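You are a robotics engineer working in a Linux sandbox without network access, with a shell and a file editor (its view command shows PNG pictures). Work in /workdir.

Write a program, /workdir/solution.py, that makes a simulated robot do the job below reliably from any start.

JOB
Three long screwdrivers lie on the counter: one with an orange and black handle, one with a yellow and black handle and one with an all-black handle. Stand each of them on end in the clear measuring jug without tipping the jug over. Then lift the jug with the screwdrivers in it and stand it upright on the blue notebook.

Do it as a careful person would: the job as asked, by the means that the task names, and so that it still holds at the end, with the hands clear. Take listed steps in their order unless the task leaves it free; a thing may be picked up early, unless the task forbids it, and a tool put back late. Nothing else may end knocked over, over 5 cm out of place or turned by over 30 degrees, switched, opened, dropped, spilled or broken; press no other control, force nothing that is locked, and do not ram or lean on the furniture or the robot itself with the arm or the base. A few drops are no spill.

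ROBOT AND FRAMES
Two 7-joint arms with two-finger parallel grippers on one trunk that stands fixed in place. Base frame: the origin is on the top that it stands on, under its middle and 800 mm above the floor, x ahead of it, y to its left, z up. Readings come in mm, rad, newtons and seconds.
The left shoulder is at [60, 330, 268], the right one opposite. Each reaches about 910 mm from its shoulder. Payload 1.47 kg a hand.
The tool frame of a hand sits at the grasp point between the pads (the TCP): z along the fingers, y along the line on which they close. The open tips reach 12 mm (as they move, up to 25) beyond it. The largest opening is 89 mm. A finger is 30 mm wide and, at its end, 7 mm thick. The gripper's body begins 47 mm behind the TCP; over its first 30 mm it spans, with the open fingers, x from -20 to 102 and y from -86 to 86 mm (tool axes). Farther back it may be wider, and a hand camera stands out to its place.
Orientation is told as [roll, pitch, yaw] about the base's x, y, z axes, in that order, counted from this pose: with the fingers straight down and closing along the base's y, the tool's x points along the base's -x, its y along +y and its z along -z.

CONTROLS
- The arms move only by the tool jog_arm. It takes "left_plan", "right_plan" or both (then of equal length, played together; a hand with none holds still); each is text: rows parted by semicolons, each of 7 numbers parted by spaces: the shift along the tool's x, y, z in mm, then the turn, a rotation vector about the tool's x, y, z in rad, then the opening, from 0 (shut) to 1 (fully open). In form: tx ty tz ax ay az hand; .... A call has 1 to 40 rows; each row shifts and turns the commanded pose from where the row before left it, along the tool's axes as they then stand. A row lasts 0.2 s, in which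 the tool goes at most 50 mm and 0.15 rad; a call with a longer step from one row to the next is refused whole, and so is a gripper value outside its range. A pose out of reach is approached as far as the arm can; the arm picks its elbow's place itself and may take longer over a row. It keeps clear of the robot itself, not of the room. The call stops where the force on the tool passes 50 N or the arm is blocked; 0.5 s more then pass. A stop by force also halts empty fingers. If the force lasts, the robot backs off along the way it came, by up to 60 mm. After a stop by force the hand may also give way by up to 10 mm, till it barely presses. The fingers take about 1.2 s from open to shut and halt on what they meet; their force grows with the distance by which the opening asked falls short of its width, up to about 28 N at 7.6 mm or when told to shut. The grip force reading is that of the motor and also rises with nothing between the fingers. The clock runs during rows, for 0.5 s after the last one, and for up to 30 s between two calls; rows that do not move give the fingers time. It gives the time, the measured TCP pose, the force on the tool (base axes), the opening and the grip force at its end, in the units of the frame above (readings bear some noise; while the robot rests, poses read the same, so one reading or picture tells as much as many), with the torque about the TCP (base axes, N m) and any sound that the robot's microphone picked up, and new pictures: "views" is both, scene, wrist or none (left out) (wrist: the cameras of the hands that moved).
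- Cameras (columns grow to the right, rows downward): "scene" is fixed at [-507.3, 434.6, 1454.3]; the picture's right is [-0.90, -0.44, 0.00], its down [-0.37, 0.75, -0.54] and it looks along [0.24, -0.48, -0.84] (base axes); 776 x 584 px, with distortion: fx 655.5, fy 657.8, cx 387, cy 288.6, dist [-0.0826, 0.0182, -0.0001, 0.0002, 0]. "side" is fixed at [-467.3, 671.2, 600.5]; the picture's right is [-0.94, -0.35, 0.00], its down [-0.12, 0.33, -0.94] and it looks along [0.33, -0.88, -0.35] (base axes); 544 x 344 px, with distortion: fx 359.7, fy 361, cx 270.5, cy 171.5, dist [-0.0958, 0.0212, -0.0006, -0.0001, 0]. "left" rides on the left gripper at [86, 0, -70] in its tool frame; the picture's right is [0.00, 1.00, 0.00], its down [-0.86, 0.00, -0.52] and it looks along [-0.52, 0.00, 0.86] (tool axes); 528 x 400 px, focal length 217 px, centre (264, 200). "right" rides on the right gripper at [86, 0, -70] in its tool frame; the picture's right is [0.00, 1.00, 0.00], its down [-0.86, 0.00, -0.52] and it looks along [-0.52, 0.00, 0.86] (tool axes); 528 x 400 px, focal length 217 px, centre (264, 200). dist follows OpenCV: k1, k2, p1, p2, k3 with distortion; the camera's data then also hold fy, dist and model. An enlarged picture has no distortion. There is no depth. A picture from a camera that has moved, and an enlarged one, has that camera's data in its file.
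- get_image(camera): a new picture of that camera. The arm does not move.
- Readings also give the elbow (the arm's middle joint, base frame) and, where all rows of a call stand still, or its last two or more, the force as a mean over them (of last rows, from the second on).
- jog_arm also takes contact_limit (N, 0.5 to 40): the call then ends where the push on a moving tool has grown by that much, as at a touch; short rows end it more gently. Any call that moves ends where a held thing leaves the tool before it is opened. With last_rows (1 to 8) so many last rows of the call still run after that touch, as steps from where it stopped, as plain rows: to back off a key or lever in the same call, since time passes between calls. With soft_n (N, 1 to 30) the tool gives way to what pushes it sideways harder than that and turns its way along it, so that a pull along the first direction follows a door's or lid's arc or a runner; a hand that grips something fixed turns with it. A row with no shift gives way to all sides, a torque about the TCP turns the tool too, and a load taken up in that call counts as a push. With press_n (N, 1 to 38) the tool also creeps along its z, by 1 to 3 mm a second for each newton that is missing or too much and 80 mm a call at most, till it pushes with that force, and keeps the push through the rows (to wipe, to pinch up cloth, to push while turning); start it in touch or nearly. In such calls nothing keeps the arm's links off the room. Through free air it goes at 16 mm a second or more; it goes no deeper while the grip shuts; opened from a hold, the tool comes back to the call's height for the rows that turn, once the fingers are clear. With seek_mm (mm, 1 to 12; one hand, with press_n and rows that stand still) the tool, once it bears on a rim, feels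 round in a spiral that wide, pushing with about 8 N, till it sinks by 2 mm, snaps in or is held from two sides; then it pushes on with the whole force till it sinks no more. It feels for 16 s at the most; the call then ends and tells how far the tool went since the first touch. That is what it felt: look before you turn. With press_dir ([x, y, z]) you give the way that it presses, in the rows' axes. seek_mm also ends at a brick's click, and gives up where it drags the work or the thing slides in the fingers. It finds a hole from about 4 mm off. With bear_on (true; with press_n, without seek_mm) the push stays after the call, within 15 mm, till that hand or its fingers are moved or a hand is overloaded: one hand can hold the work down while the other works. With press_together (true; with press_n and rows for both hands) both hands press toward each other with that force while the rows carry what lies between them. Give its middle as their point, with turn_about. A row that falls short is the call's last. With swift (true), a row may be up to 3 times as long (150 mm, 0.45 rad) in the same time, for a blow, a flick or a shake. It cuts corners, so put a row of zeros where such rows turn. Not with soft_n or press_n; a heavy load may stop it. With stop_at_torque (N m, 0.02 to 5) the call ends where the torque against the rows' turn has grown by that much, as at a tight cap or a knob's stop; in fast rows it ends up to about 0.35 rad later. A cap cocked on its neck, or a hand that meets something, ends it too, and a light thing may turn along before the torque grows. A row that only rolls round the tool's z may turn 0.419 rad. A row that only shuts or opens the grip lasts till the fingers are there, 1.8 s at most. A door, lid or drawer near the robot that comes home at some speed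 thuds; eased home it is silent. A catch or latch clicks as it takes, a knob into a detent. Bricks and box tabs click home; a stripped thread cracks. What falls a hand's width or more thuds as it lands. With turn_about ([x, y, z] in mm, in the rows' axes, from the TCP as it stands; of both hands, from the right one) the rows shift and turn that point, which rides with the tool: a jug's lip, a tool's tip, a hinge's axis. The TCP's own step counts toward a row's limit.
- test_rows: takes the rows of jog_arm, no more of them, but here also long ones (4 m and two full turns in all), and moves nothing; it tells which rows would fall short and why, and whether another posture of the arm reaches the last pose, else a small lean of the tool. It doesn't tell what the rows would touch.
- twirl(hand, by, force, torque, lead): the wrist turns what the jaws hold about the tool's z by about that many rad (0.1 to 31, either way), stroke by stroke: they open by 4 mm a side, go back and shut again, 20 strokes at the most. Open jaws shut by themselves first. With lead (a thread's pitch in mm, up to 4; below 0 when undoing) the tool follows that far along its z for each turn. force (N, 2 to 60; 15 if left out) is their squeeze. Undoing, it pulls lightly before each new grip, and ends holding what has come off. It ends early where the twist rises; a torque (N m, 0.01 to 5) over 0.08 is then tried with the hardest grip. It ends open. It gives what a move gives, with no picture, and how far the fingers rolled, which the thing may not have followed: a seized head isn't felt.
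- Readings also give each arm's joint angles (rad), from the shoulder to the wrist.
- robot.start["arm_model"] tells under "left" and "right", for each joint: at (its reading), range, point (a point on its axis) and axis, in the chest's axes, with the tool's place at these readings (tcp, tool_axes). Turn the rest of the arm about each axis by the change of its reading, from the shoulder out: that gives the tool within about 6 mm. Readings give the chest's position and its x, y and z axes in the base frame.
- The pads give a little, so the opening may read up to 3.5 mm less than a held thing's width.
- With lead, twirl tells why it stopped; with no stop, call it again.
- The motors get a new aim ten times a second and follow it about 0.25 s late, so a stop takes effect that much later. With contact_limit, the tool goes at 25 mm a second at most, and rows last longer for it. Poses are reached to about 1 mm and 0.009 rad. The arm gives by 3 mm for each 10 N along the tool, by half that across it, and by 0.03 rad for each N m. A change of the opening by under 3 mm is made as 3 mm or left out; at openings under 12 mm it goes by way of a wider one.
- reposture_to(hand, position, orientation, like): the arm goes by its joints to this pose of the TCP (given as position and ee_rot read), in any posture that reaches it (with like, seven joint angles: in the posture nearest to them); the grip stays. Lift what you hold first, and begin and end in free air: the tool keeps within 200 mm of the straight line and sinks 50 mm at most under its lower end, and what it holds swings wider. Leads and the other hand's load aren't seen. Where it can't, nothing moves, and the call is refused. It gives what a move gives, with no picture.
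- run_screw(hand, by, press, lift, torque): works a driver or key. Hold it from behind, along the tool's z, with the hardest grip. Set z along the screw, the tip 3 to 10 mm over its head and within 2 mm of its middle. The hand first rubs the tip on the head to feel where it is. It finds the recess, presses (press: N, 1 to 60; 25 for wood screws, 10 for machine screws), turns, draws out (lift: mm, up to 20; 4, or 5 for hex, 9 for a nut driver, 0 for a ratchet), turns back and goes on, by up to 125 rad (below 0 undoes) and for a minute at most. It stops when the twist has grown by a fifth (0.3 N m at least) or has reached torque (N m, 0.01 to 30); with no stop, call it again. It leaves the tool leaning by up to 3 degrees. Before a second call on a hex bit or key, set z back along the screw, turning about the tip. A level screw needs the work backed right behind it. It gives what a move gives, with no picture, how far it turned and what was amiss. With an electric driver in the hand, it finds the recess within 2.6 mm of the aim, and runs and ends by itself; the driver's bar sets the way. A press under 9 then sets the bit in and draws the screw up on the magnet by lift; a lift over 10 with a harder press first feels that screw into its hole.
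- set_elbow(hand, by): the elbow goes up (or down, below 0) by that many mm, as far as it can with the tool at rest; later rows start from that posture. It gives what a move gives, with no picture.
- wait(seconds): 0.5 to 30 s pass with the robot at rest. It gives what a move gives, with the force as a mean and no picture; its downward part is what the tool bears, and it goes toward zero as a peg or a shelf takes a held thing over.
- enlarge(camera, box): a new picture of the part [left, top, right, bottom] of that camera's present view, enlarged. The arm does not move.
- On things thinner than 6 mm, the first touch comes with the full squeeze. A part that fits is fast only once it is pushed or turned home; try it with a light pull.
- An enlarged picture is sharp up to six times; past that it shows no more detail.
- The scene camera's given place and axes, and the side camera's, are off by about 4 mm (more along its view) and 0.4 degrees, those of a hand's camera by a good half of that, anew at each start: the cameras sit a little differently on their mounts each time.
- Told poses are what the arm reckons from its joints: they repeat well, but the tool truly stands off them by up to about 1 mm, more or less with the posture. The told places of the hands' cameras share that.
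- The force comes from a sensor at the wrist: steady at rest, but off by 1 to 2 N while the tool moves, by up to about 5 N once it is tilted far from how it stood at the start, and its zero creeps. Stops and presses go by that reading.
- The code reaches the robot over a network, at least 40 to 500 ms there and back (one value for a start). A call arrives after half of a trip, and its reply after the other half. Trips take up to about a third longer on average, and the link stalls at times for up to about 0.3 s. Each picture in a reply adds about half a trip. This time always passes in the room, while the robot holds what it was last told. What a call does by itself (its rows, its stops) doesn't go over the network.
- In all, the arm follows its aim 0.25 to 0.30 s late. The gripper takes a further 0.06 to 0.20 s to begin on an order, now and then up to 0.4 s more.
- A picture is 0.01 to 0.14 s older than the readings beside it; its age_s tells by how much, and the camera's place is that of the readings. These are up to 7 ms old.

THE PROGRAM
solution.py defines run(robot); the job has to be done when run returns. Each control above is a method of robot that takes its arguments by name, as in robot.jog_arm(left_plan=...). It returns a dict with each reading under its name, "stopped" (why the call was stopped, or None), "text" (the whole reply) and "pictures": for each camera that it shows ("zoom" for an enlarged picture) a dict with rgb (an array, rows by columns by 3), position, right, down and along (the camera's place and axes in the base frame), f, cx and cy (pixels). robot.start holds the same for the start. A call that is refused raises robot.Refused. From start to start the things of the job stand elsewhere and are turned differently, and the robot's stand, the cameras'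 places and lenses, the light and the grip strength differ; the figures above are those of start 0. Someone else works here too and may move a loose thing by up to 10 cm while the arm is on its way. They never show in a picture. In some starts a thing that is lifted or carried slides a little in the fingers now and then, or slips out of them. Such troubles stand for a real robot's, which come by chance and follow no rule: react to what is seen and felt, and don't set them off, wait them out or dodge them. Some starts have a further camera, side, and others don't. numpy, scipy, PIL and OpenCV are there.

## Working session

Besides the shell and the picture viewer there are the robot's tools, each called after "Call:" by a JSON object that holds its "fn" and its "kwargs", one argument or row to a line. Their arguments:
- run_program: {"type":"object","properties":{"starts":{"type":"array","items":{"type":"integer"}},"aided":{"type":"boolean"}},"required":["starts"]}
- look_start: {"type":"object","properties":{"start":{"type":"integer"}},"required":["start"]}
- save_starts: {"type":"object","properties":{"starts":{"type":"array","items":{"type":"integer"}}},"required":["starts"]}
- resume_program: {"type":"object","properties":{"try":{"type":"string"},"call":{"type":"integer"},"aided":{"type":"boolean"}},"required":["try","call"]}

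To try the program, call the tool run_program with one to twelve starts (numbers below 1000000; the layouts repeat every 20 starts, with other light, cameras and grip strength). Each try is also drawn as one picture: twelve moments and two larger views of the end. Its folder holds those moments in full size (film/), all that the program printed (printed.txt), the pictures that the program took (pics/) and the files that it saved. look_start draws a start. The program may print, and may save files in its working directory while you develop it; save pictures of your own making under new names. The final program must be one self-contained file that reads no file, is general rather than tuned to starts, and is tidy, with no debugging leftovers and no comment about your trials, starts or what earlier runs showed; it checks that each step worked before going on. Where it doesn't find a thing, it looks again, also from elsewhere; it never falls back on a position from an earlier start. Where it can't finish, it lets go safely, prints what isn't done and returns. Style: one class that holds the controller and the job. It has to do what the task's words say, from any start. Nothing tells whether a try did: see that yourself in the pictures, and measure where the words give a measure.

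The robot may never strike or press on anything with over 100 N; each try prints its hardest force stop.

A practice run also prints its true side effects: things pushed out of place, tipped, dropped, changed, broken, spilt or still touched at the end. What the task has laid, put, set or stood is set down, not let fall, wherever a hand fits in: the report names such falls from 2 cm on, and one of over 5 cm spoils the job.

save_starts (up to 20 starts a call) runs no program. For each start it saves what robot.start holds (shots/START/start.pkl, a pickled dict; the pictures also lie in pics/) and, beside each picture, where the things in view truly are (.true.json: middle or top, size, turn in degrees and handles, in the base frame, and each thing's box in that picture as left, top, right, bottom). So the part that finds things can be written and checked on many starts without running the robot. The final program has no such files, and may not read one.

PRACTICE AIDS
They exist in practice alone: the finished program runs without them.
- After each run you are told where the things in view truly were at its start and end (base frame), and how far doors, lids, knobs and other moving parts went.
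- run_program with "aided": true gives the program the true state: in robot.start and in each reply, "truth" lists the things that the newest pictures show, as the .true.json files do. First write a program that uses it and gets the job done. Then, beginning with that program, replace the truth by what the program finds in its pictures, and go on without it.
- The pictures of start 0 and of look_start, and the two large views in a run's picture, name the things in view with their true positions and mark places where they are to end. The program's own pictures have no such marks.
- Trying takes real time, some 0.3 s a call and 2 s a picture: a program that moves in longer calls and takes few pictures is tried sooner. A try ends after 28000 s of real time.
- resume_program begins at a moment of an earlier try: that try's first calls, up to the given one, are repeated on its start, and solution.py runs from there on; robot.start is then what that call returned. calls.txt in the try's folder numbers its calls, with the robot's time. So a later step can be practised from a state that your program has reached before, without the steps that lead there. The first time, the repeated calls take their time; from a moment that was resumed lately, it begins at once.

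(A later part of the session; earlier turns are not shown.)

```bash
cd /workdir; cat src/3_vision.py
```

```text
    # ------------------------------------------------------------------ pictures

    @staticmethod
    def project(view, points):
        local = (points - view["position"]) @ np.array([view["right"], view["down"], view["along"]]).T
        plane = local[..., :2] / np.maximum(local[..., 2:], 1e-3)
        square = np.minimum((plane ** 2).sum(-1, keepdims=True), 2.0)
        k1, k2 = view.get("dist", (0, 0))[:2]
        focal = [view["f"], view.get("fy", view["f"])]
        return plane * (1 + k1 * square + k2 * square ** 2) * focal + [view["cx"], view["cy"]]

    def sample(self, view, layer, points):
        """A layer's values where the points appear; zero outside the picture."""
        pixels = np.clip(self.project(view, points) - 0.5, -9, 9999).astype(np.float32)
        values = cv2.remap(view[layer], pixels.reshape(-1, pixels.shape[-2], 2), None, cv2.INTER_LINEAR)
        return values.reshape(pixels.shape[:-1] + view[layer].shape[2:])

    @staticmethod
    def uncovered(picture, spheres):
        """Which pixels the spheres do not cover."""
        rows, columns = picture["rgb"].shape[:2]
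        plane = (np.dstack(np.meshgrid(np.arange(2, columns, 4), np.arange(2, rows, 4)))
                 - [picture["cx"], picture["cy"]]) / picture["f"]
        plane /= 1 + picture.get("dist", (0,))[0] * (plane ** 2).sum(-1, keepdims=True)
        rays = unit(picture["along"] + plane @ np.array([picture["right"], picture["down"]]))
        offsets = spheres[:, :3] - picture["position"]
        distances = np.linalg.norm(offsets, axis=1)
        sines = (spheres[:, 3] + 3.5 + 0.005 * distances) / distances
        covered = (rays @ unit(offsets[sines < 1]).T > np.sqrt(1 - sines[sines < 1] ** 2)).any(-1)
        return cv2.resize(1 - covered.astype(np.float32), (columns, rows))

    def study(self, picture):
        """The picture with one layer for each colour that matters, and one in which steel and edges shine."""
        logs = np.log(cv2.GaussianBlur(picture["rgb"].astype(np.float32), (0, 0), 0.6) + 4)
        warmth, gold, light = logs[..., 0] - logs[..., 1], logs[..., 1] - logs[..., 2], logs.mean(-1)
        seen = self.uncovered(picture, np.vstack([capsule_spheres(MAST_CAPSULES), *map(self.present_spheres, HANDS)]))
        counter = (warmth > 0.3) & (gold < 0.3) & (seen > 0.5)
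        cast, level = (np.median(gold[counter]), np.median(light[counter])) if counter.sum() > 500 else (0.1, 4.2)
        warmth, gold, light = warmth - 0.6 * (cast - 0.05), gold - cast, light - level
        vivid, hue = ramp(light, -0.8, -0.35) * ramp(gold, 0.1, 0.22), warmth - 0.4 * gold
        red, blue = (warmth > 0.21) & (gold < 0.17), ramp(gold, -0.18, -0.3) * ramp(warmth, 0.0, -0.12)
        layers = {
            "seen": 1.0,
            "bare": ndimage.grey_opening(np.maximum(red, blue), 9),
            "orange": vivid * ramp(hue, 0.02, 0.12),
            "yellow": vivid * ramp(hue, 0.08, -0.02) * ramp(warmth, -0.15, -0.05),
            "black": ramp(np.abs(warmth) + 0.3 * np.maximum(light, 0), 0.27, 0.13) * ramp(np.abs(gold), 0.35, 0.2),
            "blue": blue,
        }
        return {**picture, **{name: (layer * seen).astype(np.float32) for name, layer in layers.items()},
                "logs": logs, "shine": (light - 0.7 * np.hypot(warmth, gold)).astype(np.float32)}

    def apart_from(self, view, drivers):
        """A view in which the handles of these screwdrivers count as hidden."""
        handles = [self.driver_spheres(*item)[:HANDLE_SPHERES] for item in drivers.items()]
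        seen = self.uncovered(view, np.vstack([NO_SPHERES] + handles))
        return {**view, **{layer: view[layer] * seen for layer in ("seen", *DRIVERS)}}

    def snap(self, camera):
        return self.study(self.call("get_image", camera=camera)["pictures"][camera])

    def close_up(self, camera, view, point, radius):
        """An enlargement of what a camera's present view shows within a radius of a point."""
        size = np.array(view["rgb"].shape[1::-1])
        half = np.minimum(size / size[1] * radius * view["f"] / np.linalg.norm(point - view["position"]), size / 2)
        middle = np.clip(self.project(view, point), half, size - half)
        box = np.r_[middle - half, middle + half].astype(int).tolist()
        return self.study(self.call("enlarge", camera=camera, box=box)["pictures"]["zoom"])

    # ------------------------------------------------------------------ finding things

    def driver_match(self, view, name, butts, axes):
        """How well a picture shows the screwdriver in each of these poses, from 0 to 1."""
        size = DRIVERS[name]
        frames = make_pose(butts, axes, view["position"] - butts)[:, :3, :3].swapaxes(1, 2)
        camera = (frames @ (view["position"] - butts)[..., None]).swapaxes(1, 2)

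        def read(layer, points):
            """The points' columns: towards the camera, across the axis, and along it."""
            return self.sample(view, layer, butts[:, None] + points @ frames)

        def skin(layer, stations, turns=(-0.85, 0, 0.85)):
            """The share of a colour on the handle, as far as it faces the camera there."""
            stations, turns = lattice(stations, turns).T
            slopes = np.interp(stations + 0.5, *HANDLE_PROFILE) - np.interp(stations - 0.5, *HANDLE_PROFILE)
            points = heading(turns) * np.interp(stations, *HANDLE_PROFILE)[:, None] + stations[:, None] * UP
            facing = ramp((unit(heading(turns) - slopes[:, None] * UP) * unit(camera - points)).sum(-1), 0.15, 0.55)
            return ((read(layer, points) * facing).sum(1) + 0.5) / (facing.sum(1) + 0.7)

        def free_of(layer, points):
            return 0.25 + 0.75 * read("seen", points) - read(layer, points)

        def beside(stations, side):
            return np.array([(0, side * (np.interp(station, *HANDLE_PROFILE) + 5), station) for station in stations])

        def beyond(station, radius, turns):
            onward = np.cross(unit(camera - station * UP), [0, 1, 0])
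            return station * UP + radius * (np.cos(turns)[:, None] * onward + np.sin(turns)[:, None] * [0, 1, 0])

        ends = np.hstack([beyond(15, -21.5, np.array([-0.8, 0, 0.8])), beyond(95, 18.5, np.array([-0.7, 0.7]))])
        parts = [skin(name, (3.5, 10), np.arange(7) * 2 * np.pi / 7), skin("black", (25, 36, 47)),
                 skin("black", (57, 67, 77)), skin(name, (89, 96, 103)), free_of(name, ends).mean(1)]
        for side in (-1, 1):
            grip, rest = beside((28, 44, 60, 75), side), beside((12, 95), side)
            parts.append(np.c_[free_of("black", grip), free_of(name, rest)].mean(1))
        handle = np.prod(0.08 + 0.92 * np.array(parts), 0) ** 0.5
        line, aside = np.linspace(120 * UP, (size["length"] - 25) * UP, 8), np.array([0, size["shaft"] + 4, 0])
        ridge = read("shine", line) - np.maximum(read("shine", line + aside), read("shine", line - aside))
        return handle * (0.6 + 0.4 * (read("seen", line) * ramp(ridge, 0.0, 0.4)).mean(1))

    def seeds(self, view, layer, height):
        """Places at a height above the counter where a picture shows a colour."""
        return self.cells[(self.sample(view, layer, self.cells + height * UP) > 0.5) & self.counter, :2]

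    @staticmethod
    def best_fit(match, guesses, steps, count=5):
        """Refine the most promising of many guesses, and return the best match and its parameters."""
        if not len(guesses):
            return 0.0, np.zeros(len(steps))
        scores = np.concatenate([match(guesses[first:first + 5000]) for first in range(0, len(guesses), 5000)])
        fits = []
        for _ in range(count):
            guess = guesses[scores.argmax()]
            fits.append(refine(match, guess, steps))
            scores[(np.abs(guesses - guess) < 4 * np.array(steps)).all(1)] = -np.inf
        return best_of(fits)

    def find_lying(self, view, name):
        """The best match for a screwdriver that lies on the counter or on the notebook, and its pose."""
        def poses(rows):
            axes, heights = heading(rows[..., 2]), LYING_HEIGHT + NOTEBOOK_TOP * self.on_notebook(rows, -10)
            return rows * [1, 1, 0] + heights[..., None] * UP - 50 * axes, axes

        def match(rows):
            away = np.linalg.norm(rows[:, :2] - self.place_of(name)[:2], axis=1) if name in self.lying else 0.0
            return self.driver_match(view, name, *poses(rows)) - 0.12 * ramp(away, 120, 300)

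        grips = self.seeds(view, "black", LYING_HEIGHT)
        guesses = np.array([(*grip, turn) for grip in grips for turn in np.arange(24) * np.pi / 12])
        score, row = self.best_fit(match, guesses, (4, 4, 0.07))
        return score, poses(row)

    def find_standing(self, view, name):
        """The best match for a screwdriver that stands on its tip in the jug and leans on its rim, and its pose."""
        length, middle = DRIVERS[name]["length"], self.jug_pose(self.jug)[:3, 3] + JUG_FLOOR * UP

        def poses(rows):
            """The rows' columns: the tip's place, the side of the rim, and how far inside it the axis passes."""
            tips = middle + np.insert(rows[..., :2], 2, 0, -1)
            radii = rim_radius(angle_between(rows[..., 2:3], self.jug[2] + np.pi)) - rows[..., 3:]
            axes = unit(tips - middle - heading(rows[..., 2]) * radii - (JUG_HEIGHT - JUG_FLOOR) * UP)
            return tips - length * axes, axes

        def match(rows):
            butts, axes = poses(rows)
            unsupported = np.minimum(ramp(np.abs(rows[:, 3] - 16), 6, 30), 0.1 + ramp(axes[:, 2], -0.999, -0.99))
            odd = ramp(np.linalg.norm(rows[:, :2], axis=1), 46, 66) + 0.3 * unsupported
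            return self.driver_match(view, name, butts, axes) * (1 + self.outline_match(view, name, butts, axes)) - odd

        tips = [tip for tip in lattice(*[np.r_[-42:43:14]] * 2) if np.hypot(*tip) < 46]
        rests = lattice(np.arange(72) * np.pi / 36, (11, 18, 30))
        score, row = self.best_fit(match, np.array([(*tip, *rest) for tip in tips for rest in rests]), (5, 5, 0.05, 2.5))
        return score, poses(row)

    def outline_match(self, view, name, butts, axes, girth=1.0):
        """How much more of a screwdriver's outline and seams lies on edges than off them, in each of these poses."""
        frames = make_pose(butts, axes, view["position"] - butts)[:, :3, :3].swapaxes(1, 2)
        away, _, along = (frames @ (view["position"] - butts)[..., None]).swapaxes(0, 1)

        def on_edges(stations, sides):
            radii = np.interp(stations, *HANDLE_PROFILE, right=DRIVERS[name]["shaft"] / girth) * girth
            slopes = np.interp(stations + 0.5, *HANDLE_PROFILE) - np.interp(stations - 0.5, *HANDLE_PROFILE)
            outward = heading(sides * np.arccos(np.clip((radii + slopes * (along - stations)) / away, -1, 1)))
            points = butts[:, None] + (outward * radii[:, None] + stations[:, None] * UP) @ frames
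            normals = np.where(np.abs(sides)[:, None] < 1, UP, unit(outward - slopes[:, None] * UP)) @ frames
            contrast = [np.abs(self.sample(view, "logs", points + reach * normals)
                               - self.sample(view, "logs", points - reach * normals)).max(-1) for reach in (0.8, 2.0)]
            lengths = np.minimum(np.linalg.norm(np.gradient(self.project(view, points), axis=1), axis=-1), 15)
            return ((ramp(np.array(contrast), 0.1, 0.6).mean(0) - 0.35) * lengths).sum(1)

        handle = np.r_[0, 0.5, 1.5, 3, 5, 8, 12, 16:101:6, 102, 104, 105, 106, 106.5]
        curves = [lattice(stations, [side]) for stations in (handle, np.arange(110, 146, 5)) for side in (-1, 1)]
        curves += [lattice([seam], np.linspace(-0.7, 0.7, 8)) for seam in HANDLE_SEAMS if name != "black"]
        return sum(on_edges(*curve.T) for curve in curves) / 400

    def find_held(self, view):
        """The best match for the held screwdriver between the pads, and its pose in the tool's frame."""
        hand, name, (butt, axis) = self.held
        tool, across = self.pose(hand), np.cross([0, 1, 0], axis)
        grip = butt - (butt @ axis) * axis
        girth = np.clip(self.gap(hand) / handle_width(-butt @ axis), 0.89, 1.0)

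        def poses(rows):
            axes = np.cos(rows[..., 2:3]) * axis + np.sin(rows[..., 2:3]) * across
            return grip + rows[..., 1:2] * across + (butt @ axis + rows[..., :1]) * axes, axes

        def match(rows):
            butts, axes = poses(rows)
            butts = (butts + rows[:, 3:4] * [0, 1, 0]) @ tool[:3, :3].T + tool[:3, 3]
            axes = unit(axes + rows[:, 4:] * [0, 1, 0]) @ tool[:3, :3].T
            change = np.minimum(np.linalg.norm(rows[:, :3] / [25, 16, 0.35], axis=1), 1)
            return self.outline_match(view, name, butts, axes, girth) - 0.12 * change

        guesses = lattice(np.r_[-40:41:4], np.r_[-16:17:4], np.r_[-0.8:0.81:0.1], (-2.5, 0, 2.5), [0])
        score, row = self.best_fit(match, guesses, (2, 2, 0.04, 1, 0.015), 8)
        return score, poses(row)

    def find_notebook(self, view):
        """The best match for the notebook, and its middle and turn."""
        ticks = np.linspace(-1, 1, 7)
        border = np.array([point for point in lattice(ticks, ticks) if np.abs(point).max() == 1])
        inside, outside = border * (NOTEBOOK_HALF - 5), border * (NOTEBOOK_HALF + 7)

        def match(rows):
            axes = np.stack([heading(rows[:, 2]), heading(rows[:, 2] + np.pi / 2)], 1)
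            middles = rows[:, None] * [1, 1, 0] + NOTEBOOK_TOP * UP
            inner, core, outer = (self.sample(view, "blue", middles + ring @ axes).mean(1)
                                  / (0.4 + 0.6 * self.sample(view, "seen", middles + ring @ axes).mean(1))
                                  for ring in (inside, inside / 2, outside))
            away = 0.0 if self.notebook is None else np.linalg.norm(rows[:, :2] - self.notebook[:2], axis=1)
            return 0.6 * inner + 0.4 * core - outer - 0.08 * ramp(away, 10, 25)

        middles = self.seeds(view, "blue", NOTEBOOK_TOP)[::2]
        guesses = np.array([(*middle, turn) for middle in middles for turn in np.arange(12) * np.pi / 12])
        return self.best_fit(match, guesses, (6, 6, 0.1), 3)

    def thin_lines(self, view, points):
        """Thin bright lines on a level grid of points: their strength, turned by twice the angle of their normal."""
        shine = cv2.GaussianBlur(self.sample(view, "shine", points), (0, 0), 0.9)
        xx, yy, xy = (cv2.Sobel(shine, -1, *order) / 4 for order in ((0, 2), (2, 0), (1, 1)))
        turn = (yy - xx) - 2j * xy
        strength = np.minimum(np.abs(turn), -(xx + yy))
        return turn / (np.abs(turn) + 1e-9) * ramp(strength, 0.004, 0.03) * self.sample(view, "seen", points)

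    def find_jug(self, view, near, radius, foot, step):
        """The best match for the jug's rim and foot around a place, and the jug's pose."""
        ticks = np.arange(-radius - 110, radius + 110, step)
        grid = np.insert(np.dstack(np.meshgrid(ticks + near[0], ticks + near[1], indexing="ij")), 2, foot, -1)
        span = np.arange(-int(65 / step), int(65 / step) + 1) * step
        offsets = span[:, None] + 1j * span
        votes = 0.0
        for height, size, weight in ((JUG_FLOOR, FOOT_RADIUS - 1.5, 0.25), (JUG_HEIGHT, RIM_RADIUS, 0.75)):
            lines = self.thin_lines(view, grid + height * UP)
            ring = np.exp(-0.5 * ((np.abs(offsets) - size) / (0.5 * step)) ** 2)
            found = signal.fftconvolve(lines, ring * np.exp(-2j * np.angle(offsets)), "same").real
            visible = signal.fftconvolve(self.sample(view, "seen", grid + height * UP), ring, "same")
            votes += weight * found / np.maximum(visible, 0.6 * ring.sum())
        cells = np.clip(np.round((grid[..., :2] + MAP_HALF) / CELL).astype(int), 0, len(self.counter) - 1)
        votes *= self.counter[cells[..., 0], cells[..., 1]]
        if self.jug is not None:
            votes -= np.interp(np.linalg.norm(grid[..., :2] - self.jug[:2], axis=-1), (20, 40, 125, 160),
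                               (0, 0.05, 0.05, 0.25))
        peak = np.unravel_index(votes.argmax(), votes.shape)
        return votes.max(), np.array([*grid[peak][:2], self.jug_turn(lines, peak, step), foot])

    def jug_turn(self, lines, peak, step):
        """The direction of the jug's handle, from the spout in the thin lines around a peak, unless that is hidden."""
        def along(curves):
            """The line strength along curves that are given as complex offsets from the peak."""
            where = [peak[0] + curves.real / step, peak[1] + curves.imag / step]
            slopes = np.angle(np.gradient(curves, axis=-1))
            return (-ndimage.map_coordinates(lines, where, order=1) * np.exp(-2j * slopes)).real.mean(-1)

        directions, angles = np.radians(np.arange(0, 360, 3)), np.linspace(-0.45, 0.45, 19)
        turns, outline = np.exp(1j * directions)[:, None], -rim_radius(angles) * np.exp(1j * angles)
        spout = np.max([along(turns * outline * scale) for scale in (0.98, 1, 1.02)], 0)
        spout -= along(-turns * RIM_RADIUS * np.exp(0.5j * angles))
        if self.standing:
            spout += 0.55 * ramp(angle_between(directions, self.jug[2]), 0.4, 0.0)
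        return directions[spout.argmax()]

    # ------------------------------------------------------------------ the map

    def carve(self, view):
        """Lower the height map to wherever this picture sees past to the counter or the notebook."""
        for height in np.arange(0, MAP_TOP, CELL):
            bare = self.sample(view, "bare", self.cells + height * UP) > 0.5
            self.heights[bare] = np.minimum(self.heights[bare], height)
        patches, _ = ndimage.label(ndimage.grey_closing(ndimage.grey_opening(self.heights, 3), 6) == 0)
        bare = self.cells[patches == 1 + np.bincount(patches[patches > 0] - 1, minlength=1).argmax(), :2]
        if len(bare):
            self.extent = np.percentile(bare, [0.2, 99.8], axis=0)
            self.counter = ((self.cells[..., :2] >= self.extent[0]) & (self.cells[..., :2] <= self.extent[1])).all(-1)

    def update_map(self):
        """Set the walls, and turn the height map, less all that has a shape of its own, into a distance field."""
        low, high = self.extent
        facing = np.sign(low[0] + high[0])
        end = np.sign((self.focus if self.notebook is None else self.notebook)[1] - (low[1] + high[1]) / 2)
        self.walls = [(np.array([facing, 0, 0]), max(facing * self.extent[:, 0]) - CELL / 2),
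                      (np.array([0, end, 0]), max(end * self.extent[:, 1]) + END_WALL_GAP)]
        known = [np.array([(0, 0, 0, 100)] + [(*arm["shoulder"], 100) for arm in self.arms.values()])]
        known += [self.driver_spheres(*item) + [0, 0, 0, 14] for item in self.lying.items()]
        if self.jug is not None:
            known += [self.jug_spheres() + [0, 0, 0, 8], np.array([(*self.jug[:2], 0, RIM_RADIUS)])]
        heights = self.heights * self.counter
        heights[sphere_gaps(np.insert(self.cells, 3, 0, -1), np.vstack(known) * [1, 1, 0, 1]) < 0] = 0
        heights = ndimage.grey_opening(heights, 3)
        heights[heights <= FLAT_CLUTTER] = 0
        free = np.arange(0, MAP_TOP + 110, CELL) >= heights[..., None]
        self.clutter_distance = (ndimage.distance_transform_edt(free) - 0.7) * CELL
```

```bash
cd /workdir; sed -n 1,300p src/4_job.py
```

```text
    # ------------------------------------------------------------------ looking

    def place_of(self, thing):
        if thing in self.lying:
            return self.lying[thing][0] + 70 * self.lying[thing][1]
        known = {"jug": self.jug, "notebook": self.notebook}.get(thing)
        return None if known is None else np.r_[known[:2], 0]

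    def is_held(self, name):
        return self.held is not None and self.held[1] == name

    def on_notebook(self, places, margin):
        """Whether places lie over the notebook, at least a margin from its edges."""
        if self.notebook is None:
            return np.zeros(np.shape(places)[:-1], bool)
        axes = heading(self.notebook[2] + np.array([0, np.pi / 2]))[:, :2]
        return (np.abs((places[..., :2] - self.notebook[:2]) @ axes.T) < NOTEBOOK_HALF - margin).all(-1)

    def spot_jug(self, view, near, radius, step):
        """The best match for the jug on the counter or on the notebook, and its pose."""
        feet = (0.0, NOTEBOOK_TOP) if self.on_notebook(near, -radius) else (0.0,)
        fits = [self.find_jug(self.apart_from(view, self.standing), near, radius, foot, step) for foot in feet]
        score, jug = best_of(fits)
        return score, fits[-1 if self.on_notebook(jug, -20) else 0][1]

    def set_jug(self, jug, turn=True):
        """Take a new pose for the jug, with or without its turn; what stands in it goes along."""
        if self.jug is not None:
            jug = jug if turn else np.r_[jug[:2], self.jug[2], jug[3]]
            change = self.jug_pose(jug) @ np.linalg.inv(self.jug_pose(self.jug))
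            self.standing = {name: carried(change, driver) for name, driver in self.standing.items()}
        self.jug = jug

    def survey(self, views):
        """Note where the things are in these pictures, and update the map. Returns what a hand's camera saw."""
        for view in views:
            self.carve(view)
        if self.extent is None:
            raise RuntimeError("the counter is not in sight")
        seen = set()

        def is_news(thing, place, close):
            """A hand's camera always counts, the far one only for what it shows in a new place."""
            if thing in seen:
                return False
            seen.update([thing] if close else [])
            return close or self.place_of(thing) is None or np.linalg.norm((place - self.place_of(thing))[:2]) > 28

        for view in views:
            close, view = "dist" not in view, self.apart_from(view, self.standing)
            for name in DRIVERS:
                if name not in self.standing and not self.is_held(name):
                    score, driver = self.find_lying(view, name)
                    if score > SEEN_LYING and is_news(name, driver[0] + 70 * driver[1], close):
                        self.lying[name] = driver
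            score, notebook = self.find_notebook(view)
            if score > SEEN_NOTEBOOK and is_news("notebook", notebook, close):
                self.notebook = notebook
            score, jug = self.spot_jug(view, self.extent.mean(0), np.ptp(self.extent, axis=0).max() / 2, 2.0)
            if score > SEEN_JUG and is_news("jug", jug[:3], close):
                if self.jug is None or np.linalg.norm(jug[:2] - self.jug[:2]) > 12:
                    self.set_jug(jug, turn=False)
        self.update_map()
        return seen

    def look_at(self, hand, point, distance, aslant=False):
        """Hold the hand's camera over a point, if asked from some side, and take a picture."""
        leans, sides, turns = lattice((0.3, 0.6) if aslant else (0, 0.3, 0.6), *[np.arange(8) * np.pi / 4] * 2).T
        sights = unit(leans[:, None] * heading(sides) - UP)
        camera = make_pose(CAMERA_IN_TOOL, [-0.25, 0.55 if self.held else 0, 1], [1, 0, 0])
        poses = make_pose(point - distance * sights, sights, heading(turns + sides / 8)) @ np.linalg.inv(camera)
        spheres = self.tool_spheres(hand)
        clearance = self.tool_clearance(hand, poses, spheres)
        costs = np.where(clearance > 15, 3 * leans + ramp(clearance, 50, 15), np.inf)
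        costs += self.random.random(len(costs)) * (1.5 if aslant else 0.8)
        self.travel_to_best(hand, self.ranked(hand, poses[:, None], costs, spheres))
        return self.snap(hand)

    def search_spots(self):
        """Places on the counter to look at, from the middle of the work outwards."""
        spots = self.cells[::22, ::22][self.counter[::22, ::22]]
        return list(spots[np.argsort(np.linalg.norm(spots - self.focus, axis=1))])

    def inspect(self, hand, thing):
        """Look at a thing from above until it is seen well. If it is not where it was, search for it."""
        spots, misses = self.search_spots(), 0
        for _ in range(12):
            believed = self.place_of(thing)
            searching = believed is None or misses > 1
            place = (spots.pop(0) if spots else self.focus) if searching else believed
            try:
                view = self.look_at(hand, place, 400 if thing == "jug" or searching else 330, aslant=misses == 1)
            except RuntimeError:
                misses += 1
                continue
            seen = self.survey([view, self.snap("scene")])
            now = self.place_of(thing)
            if thing in seen and np.linalg.norm((now - place)[:2]) < 120:
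                return view
            turned_up = now is not None and (believed is None or np.linalg.norm(now - believed) > 25)
            misses = 0 if thing in seen or turned_up else misses + 1
        self.lying.pop(thing, None)
        raise RuntimeError(f"no view shows the {thing} {'screwdriver ' * (thing in DRIVERS)}well")

    def inspect_jug(self, hand):
        """Measure the jug from above, and note which screwdrivers stand in it and how."""
        sought, found = [name for name in DRIVERS if name not in self.lying and not self.is_held(name)], {}
        for attempt in range(3):
            view = self.look_at(hand, self.place_of("jug"), 400, aslant=True) if attempt else self.inspect(hand, "jug")
            zoom = self.close_up(hand, view, self.place_of("jug") + JUG_HEIGHT * UP, 135)
            score, jug = self.spot_jug(zoom, self.jug, 25, 1.0)
            if score > SEEN_JUG:
                self.set_jug(jug, turn=False)
                self.jug = jug
            for name in (name for name in sought if name not in found):
                match, driver = self.find_standing(self.apart_from(zoom, found), name)
                if match > SEEN_STANDING:
                    found[name] = self.standing[name] = driver
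                    self.lying.pop(name, None)
            if score > SEEN_JUG and len(found) == len(self.standing):
                break
        for name in set(self.standing) - set(found):
            views = [self.apart_from(picture, self.standing) for picture in (view, self.snap("scene"))]
            match, driver = best_of([self.find_lying(picture, name) for picture in views])
            if match > SEEN_LYING:
                self.lying[name] = driver
                del self.standing[name]
        score, jug = self.jug_in_scene(30)
        if score > SEEN_JUG:
            self.scene_error = jug[:2] - self.jug[:2]
        self.update_map()

    def jug_in_scene(self, radius):
        scene = self.robot.start["pictures"]["scene"]
        view = self.close_up("scene", scene, self.place_of("jug") + 80 * UP, radius + 120)
        return self.spot_jug(view, self.jug, radius, 1.5)

    def check_jug_in_place(self, hand=None):
        """Raise if the far camera, or that of the given hand, shows the jug somewhere else."""
        score, jug = self.spot_jug(self.snap(hand), self.jug, 120, 1.5) if hand else (0.0, None)
        if score < SEEN_JUG:
            score, jug = self.jug_in_scene(120)
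            jug[:2] -= self.scene_error
        if score > GLIMPSED_JUG and np.linalg.norm(jug[:2] - self.jug[:2]) > 11:
            self.set_jug(jug, turn=False)
            raise RuntimeError("the jug has moved")

    # ------------------------------------------------------------------ choosing and parking a hand

    def take_hand(self, thing, choice):
        """Choose a hand for a thing and the jug, on an odd choice the other one, and make room for it."""
        places = np.array([self.focus if place is None else place for place in map(self.place_of, (thing, "jug"))])
        reach = {hand: np.linalg.norm((places - self.arms[hand]["shoulder"])[:, :2], axis=1) for hand in HANDS}
        eased = [130 * (thing in DRIVERS), 0]
        better, worse = sorted(HANDS, key=lambda hand: (reach[hand] - eased).max() - 40 * (hand == self.busy_hand))
        hand, idle = (worse, better) if choice % 2 and reach[worse].max() < 720 else (better, worse)
        self.park(idle, [*places, self.arms[hand]["shoulder"]])
        self.busy_hand = hand
        self.set_opening(hand, FULL_GAP)
        return hand

    def park(self, hand, places):
        """Get a hand away from these places, and as far as it is easy, from all the work."""
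        work = [place for place in map(self.place_of, (*DRIVERS, "jug", "notebook")) if place is not None]

        def room(poses, points):
            return np.linalg.norm(poses[..., None, :2, 3] - np.array(points)[:, :2], axis=-1).min(-1)

        sides, turns, radii = lattice(np.arange(16) * np.pi / 8, np.arange(4) * np.pi / 2, (240, 330)).T
        poses = make_pose(self.arms[hand]["shoulder"] + radii[:, None] * heading(sides) + 130 * UP, -UP,
                          heading(sides + turns))
        spheres = self.tool_spheres(hand)
        if room(self.pose(hand), places) < 350:
            costs = 4 * ramp(room(poses, places), 480, 150) + ramp(room(poses, work + places), 550, 150)
            costs[self.tool_clearance(hand, poses, spheres) < 60] = np.inf
            self.travel_to_best(hand, self.ranked(hand, poses[:, None], costs, spheres, travel=0.5))

    # ------------------------------------------------------------------ taking a screwdriver

    def grasps(self, hand, name, view):
        """Ways to take a lying screwdriver: legs (down to it), their costs, the openings and its widths there."""
        butt, axis = self.lying[name]
        across, near_butt = np.cross(UP, axis), DRIVERS[name]["station"]
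        slants, stations, flips, gaps, draws, rolls = lattice(
            np.radians((42, 52, 62, 72, 81, 90, 105, 120)), (*near_butt + np.array([-7, 0, 7, 22]), 74, 93),
            (1, -1), PICK_GAPS, (0, 50, -50), (0, 0.2, -0.2)).T
        middles = butt + stations[:, None] * axis
        sweep = lattice(np.r_[-21:22:3], np.r_[-42:-19:3, 21:43:3]) @ np.array([axis, across])
        cable = self.sample(view, "shine", middles[:, None] + (4 - LYING_HEIGHT) * UP + sweep).max(1) > 0.5
        bites = LYING_HEIGHT - np.where(cable, 9.0, 4.0) - 24 * np.abs(rolls)
        upward = np.cos(rolls)[:, None] * UP + np.sin(rolls)[:, None] * across
        pointing = np.cos(slants)[:, None] * axis - np.sin(slants)[:, None] * upward
        standoffs = (24 * np.sin(slants) + 15 * np.abs(np.cos(slants)) - bites) / np.sin(slants)
        poses = make_pose(middles - standoffs[:, None] * pointing, pointing, flips[:, None] * axis)
        lifts = HOVER * upward - draws[:, None] * axis
        legs = np.stack([shifted(poses, lifts * share) for share in (1, 0.6, 0.3, 0)], 1)
        clearance, base = np.zeros(len(legs)), self.arms[hand]["links"][0]
        for gap in PICK_GAPS:
            ways, spheres = legs[gaps == gap], self.hand_spheres(gap)
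            clearance[gaps == gap] = np.minimum(self.tool_clearance(hand, ways, spheres, (name,), True).min(1),
                                                sphere_gaps(placed(ways, spheres), base).min((1, 2)) - BODY_MARGIN + 2)
        rises = np.insert(lifts[:, None, None] * np.linspace(0.2, 1, 6)[:, None, None], 3, 0, -1)
        snag = self.room_gaps(hand, self.driver_spheres(name, self.lying[name]) + rises, (name,), True).min((1, 2))
        contact = np.minimum(bites / (np.abs(np.cos(slants)) + 1e-3), 30) / np.sin(slants)
        contact -= np.maximum(12 + 15 / np.sin(slants) - stations, 0) * (slants < 1.6)
        costs = (2 * np.abs(slants - np.radians(66)) + np.abs(stations - near_butt) / 20 + np.abs(draws) / 100
                 + 0.9 * (flips < 0) + 2 * ramp(bites, 11.5, 0) + 2 * np.abs(rolls) + 0.7 * (gaps < PICK_GAPS[0])
                 + 2 * ramp(clearance, 20, 0) + 3 * ramp(snag, 10, -10) + 1.5 * ramp(contact, 25, 10))
        return legs, np.where((clearance > 2) & (bites > 5), costs, np.inf), gaps, handle_width(stations)

    def pick_up(self, hand, name):
        legs, costs, gaps, widths = self.grasps(hand, name, self.inspect(hand, name))
        options = self.ranked(hand, legs, costs, self.hand_spheres(PICK_GAPS[0]), batches=20, travel=0.2)
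        for rank, (_, index, _) in enumerate(options[:8]):
            if self.insertions(hand, name, carried(np.linalg.inv(legs[index, -1]), self.lying[name]), 2)[1]:
                options.insert(0, options.pop(rank))
                break
        index = self.travel_to_best(hand, options)
        driver = carried(np.linalg.inv(legs[index, -1]), self.lying[name])
        self.set_opening(hand, gaps[index])
        leg = shifted(legs[index], self.fine_aim(hand, name))
        try:
            if not (self.glide(hand, leg[:2]) and self.glide(hand, leg[-1:], step=4, touch=5)):
                if not self.readings["stopped"] or np.linalg.norm(self.pose(hand)[:3, 3] - leg[-1, :3, 3]) > 7:
                    self.dead_ends.append(leg[-1])
                    raise RuntimeError(f"the hand does not get down to the {name} screwdriver")
                self.glide(hand, [shifted(self.pose(hand), 1.5 * UP)])
            self.set_opening(hand, 0.0)
            if not -5 < self.gap(hand) - widths[index] < 7:
                self.set_opening(hand, gaps[index])
                self.dead_ends.append(leg[-1])
                raise RuntimeError(f"the {name} screwdriver is not well between the fingers")
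            del self.lying[name]
            self.hold(hand, name, driver)
        finally:
            self.glide(hand, leg[:1], step=12)

    def fine_aim(self, hand, name):
        """The small sideways shift that brings the hand over a lying screwdriver. Raises if that has moved."""
        butt, axis = self.lying[name]
        view, across = self.snap(hand), np.cross(UP, axis)
        score, found = self.find_lying(view, name)
        change = found[0] + 50 * found[1] - butt - 50 * axis
        if score > 0.25 and abs(change @ across) < 10 and abs(change @ axis) < 22 and found[1] @ axis > 0.97:
            return (change @ across) * across
        if score > SEEN_LYING:
            self.lying[name] = found
        elif self.sample(view, "seen", butt + np.r_[10:101:10][:, None] * axis).mean() < 0.8:
            return np.zeros(3)
        raise RuntimeError(f"the {name} screwdriver has moved")

    def is_gripping(self, hand):
        return 20 < self.gap(hand) < 39

    def hold(self, hand, name, driver):
        self.held, self.load[hand] = (hand, name, driver), self.driver_spheres(name, driver)

    def let_go(self, hand, gap):
        self.held, self.load[hand] = None, NO_SPHERES
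        self.set_opening(hand, gap)

    def check_grip(self):
        hand, name, _ = self.held
        if not self.is_gripping(hand):
            self.let_go(hand, RELEASE_GAP)
            raise RuntimeError(f"the {name} screwdriver has slipped out")

    def measure_held(self):
        """Look at the held screwdriver and note its pose. Returns how far its tip has slid, or None if unseen."""
        hand, name, (butt, axis) = self.held
        view = self.snap(hand)
        self.call("wait", seconds=0.5)
        self.check_grip()
        score, found = self.find_held(view)
        slide = np.linalg.norm(found[0] - butt + DRIVERS[name]["length"] * (found[1] - axis))
        if score > np.interp(slide, (25, 70), (GLIMPSED_HELD, SEEN_HELD)) - 0.05 * self.variety:
            self.hold(hand, name, found)
            return slide
        faces_camera = axis[0] > 0.1
        return None if faces_camera else 0.0

    def lay_down(self):
        """Lay the held screwdriver on a free part of the counter, well away from the arm's base."""
        self.measure_held()
        hand, name, held = self.held
        spots = self.cells[::5, ::5][self.counter[::5, ::5]]
        reach = np.linalg.norm((spots - self.arms[hand]["shoulder"])[:, :2], axis=1)
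        spots = spots[(reach > 220) & (reach < 560) & ~self.on_notebook(spots, -120)]
        room = np.minimum(self.room_gaps(hand, np.insert(spots + 20 * UP, 3, 0, -1), low=True),
                          np.minimum(spots[:, :2] - self.extent[0], self.extent[1] - spots[:, :2]).min(1))
        spots = spots[np.argsort(np.linalg.norm(spots - self.focus, axis=1) / 10 - np.minimum(room, 170))[:16]]
        index, turns = lattice(range(len(spots)), np.arange(12) * np.pi / 6).T
        in_hand = make_pose(held[0] + 70 * held[1], held[1], UP)
        poses = make_pose(spots[index.astype(int)] + LYING_HEIGHT * UP, heading(turns), -UP) @ np.linalg.inv(in_hand)
        legs = np.stack([shifted(poses, height * UP) for height in (HOVER, 30, 0)], 1)
        spheres = np.vstack([self.hand_spheres(PICK_GAPS[0]), self.load[hand]])
        clearance = self.tool_clearance(hand, legs, spheres, low=True).min(1)
        costs = np.where(clearance > 10, index / 10 + 2 * ramp(clearance, 50, 10), np.inf)
        leg = legs[self.travel_to_best(hand, self.ranked(hand, legs, costs, spheres))]
```

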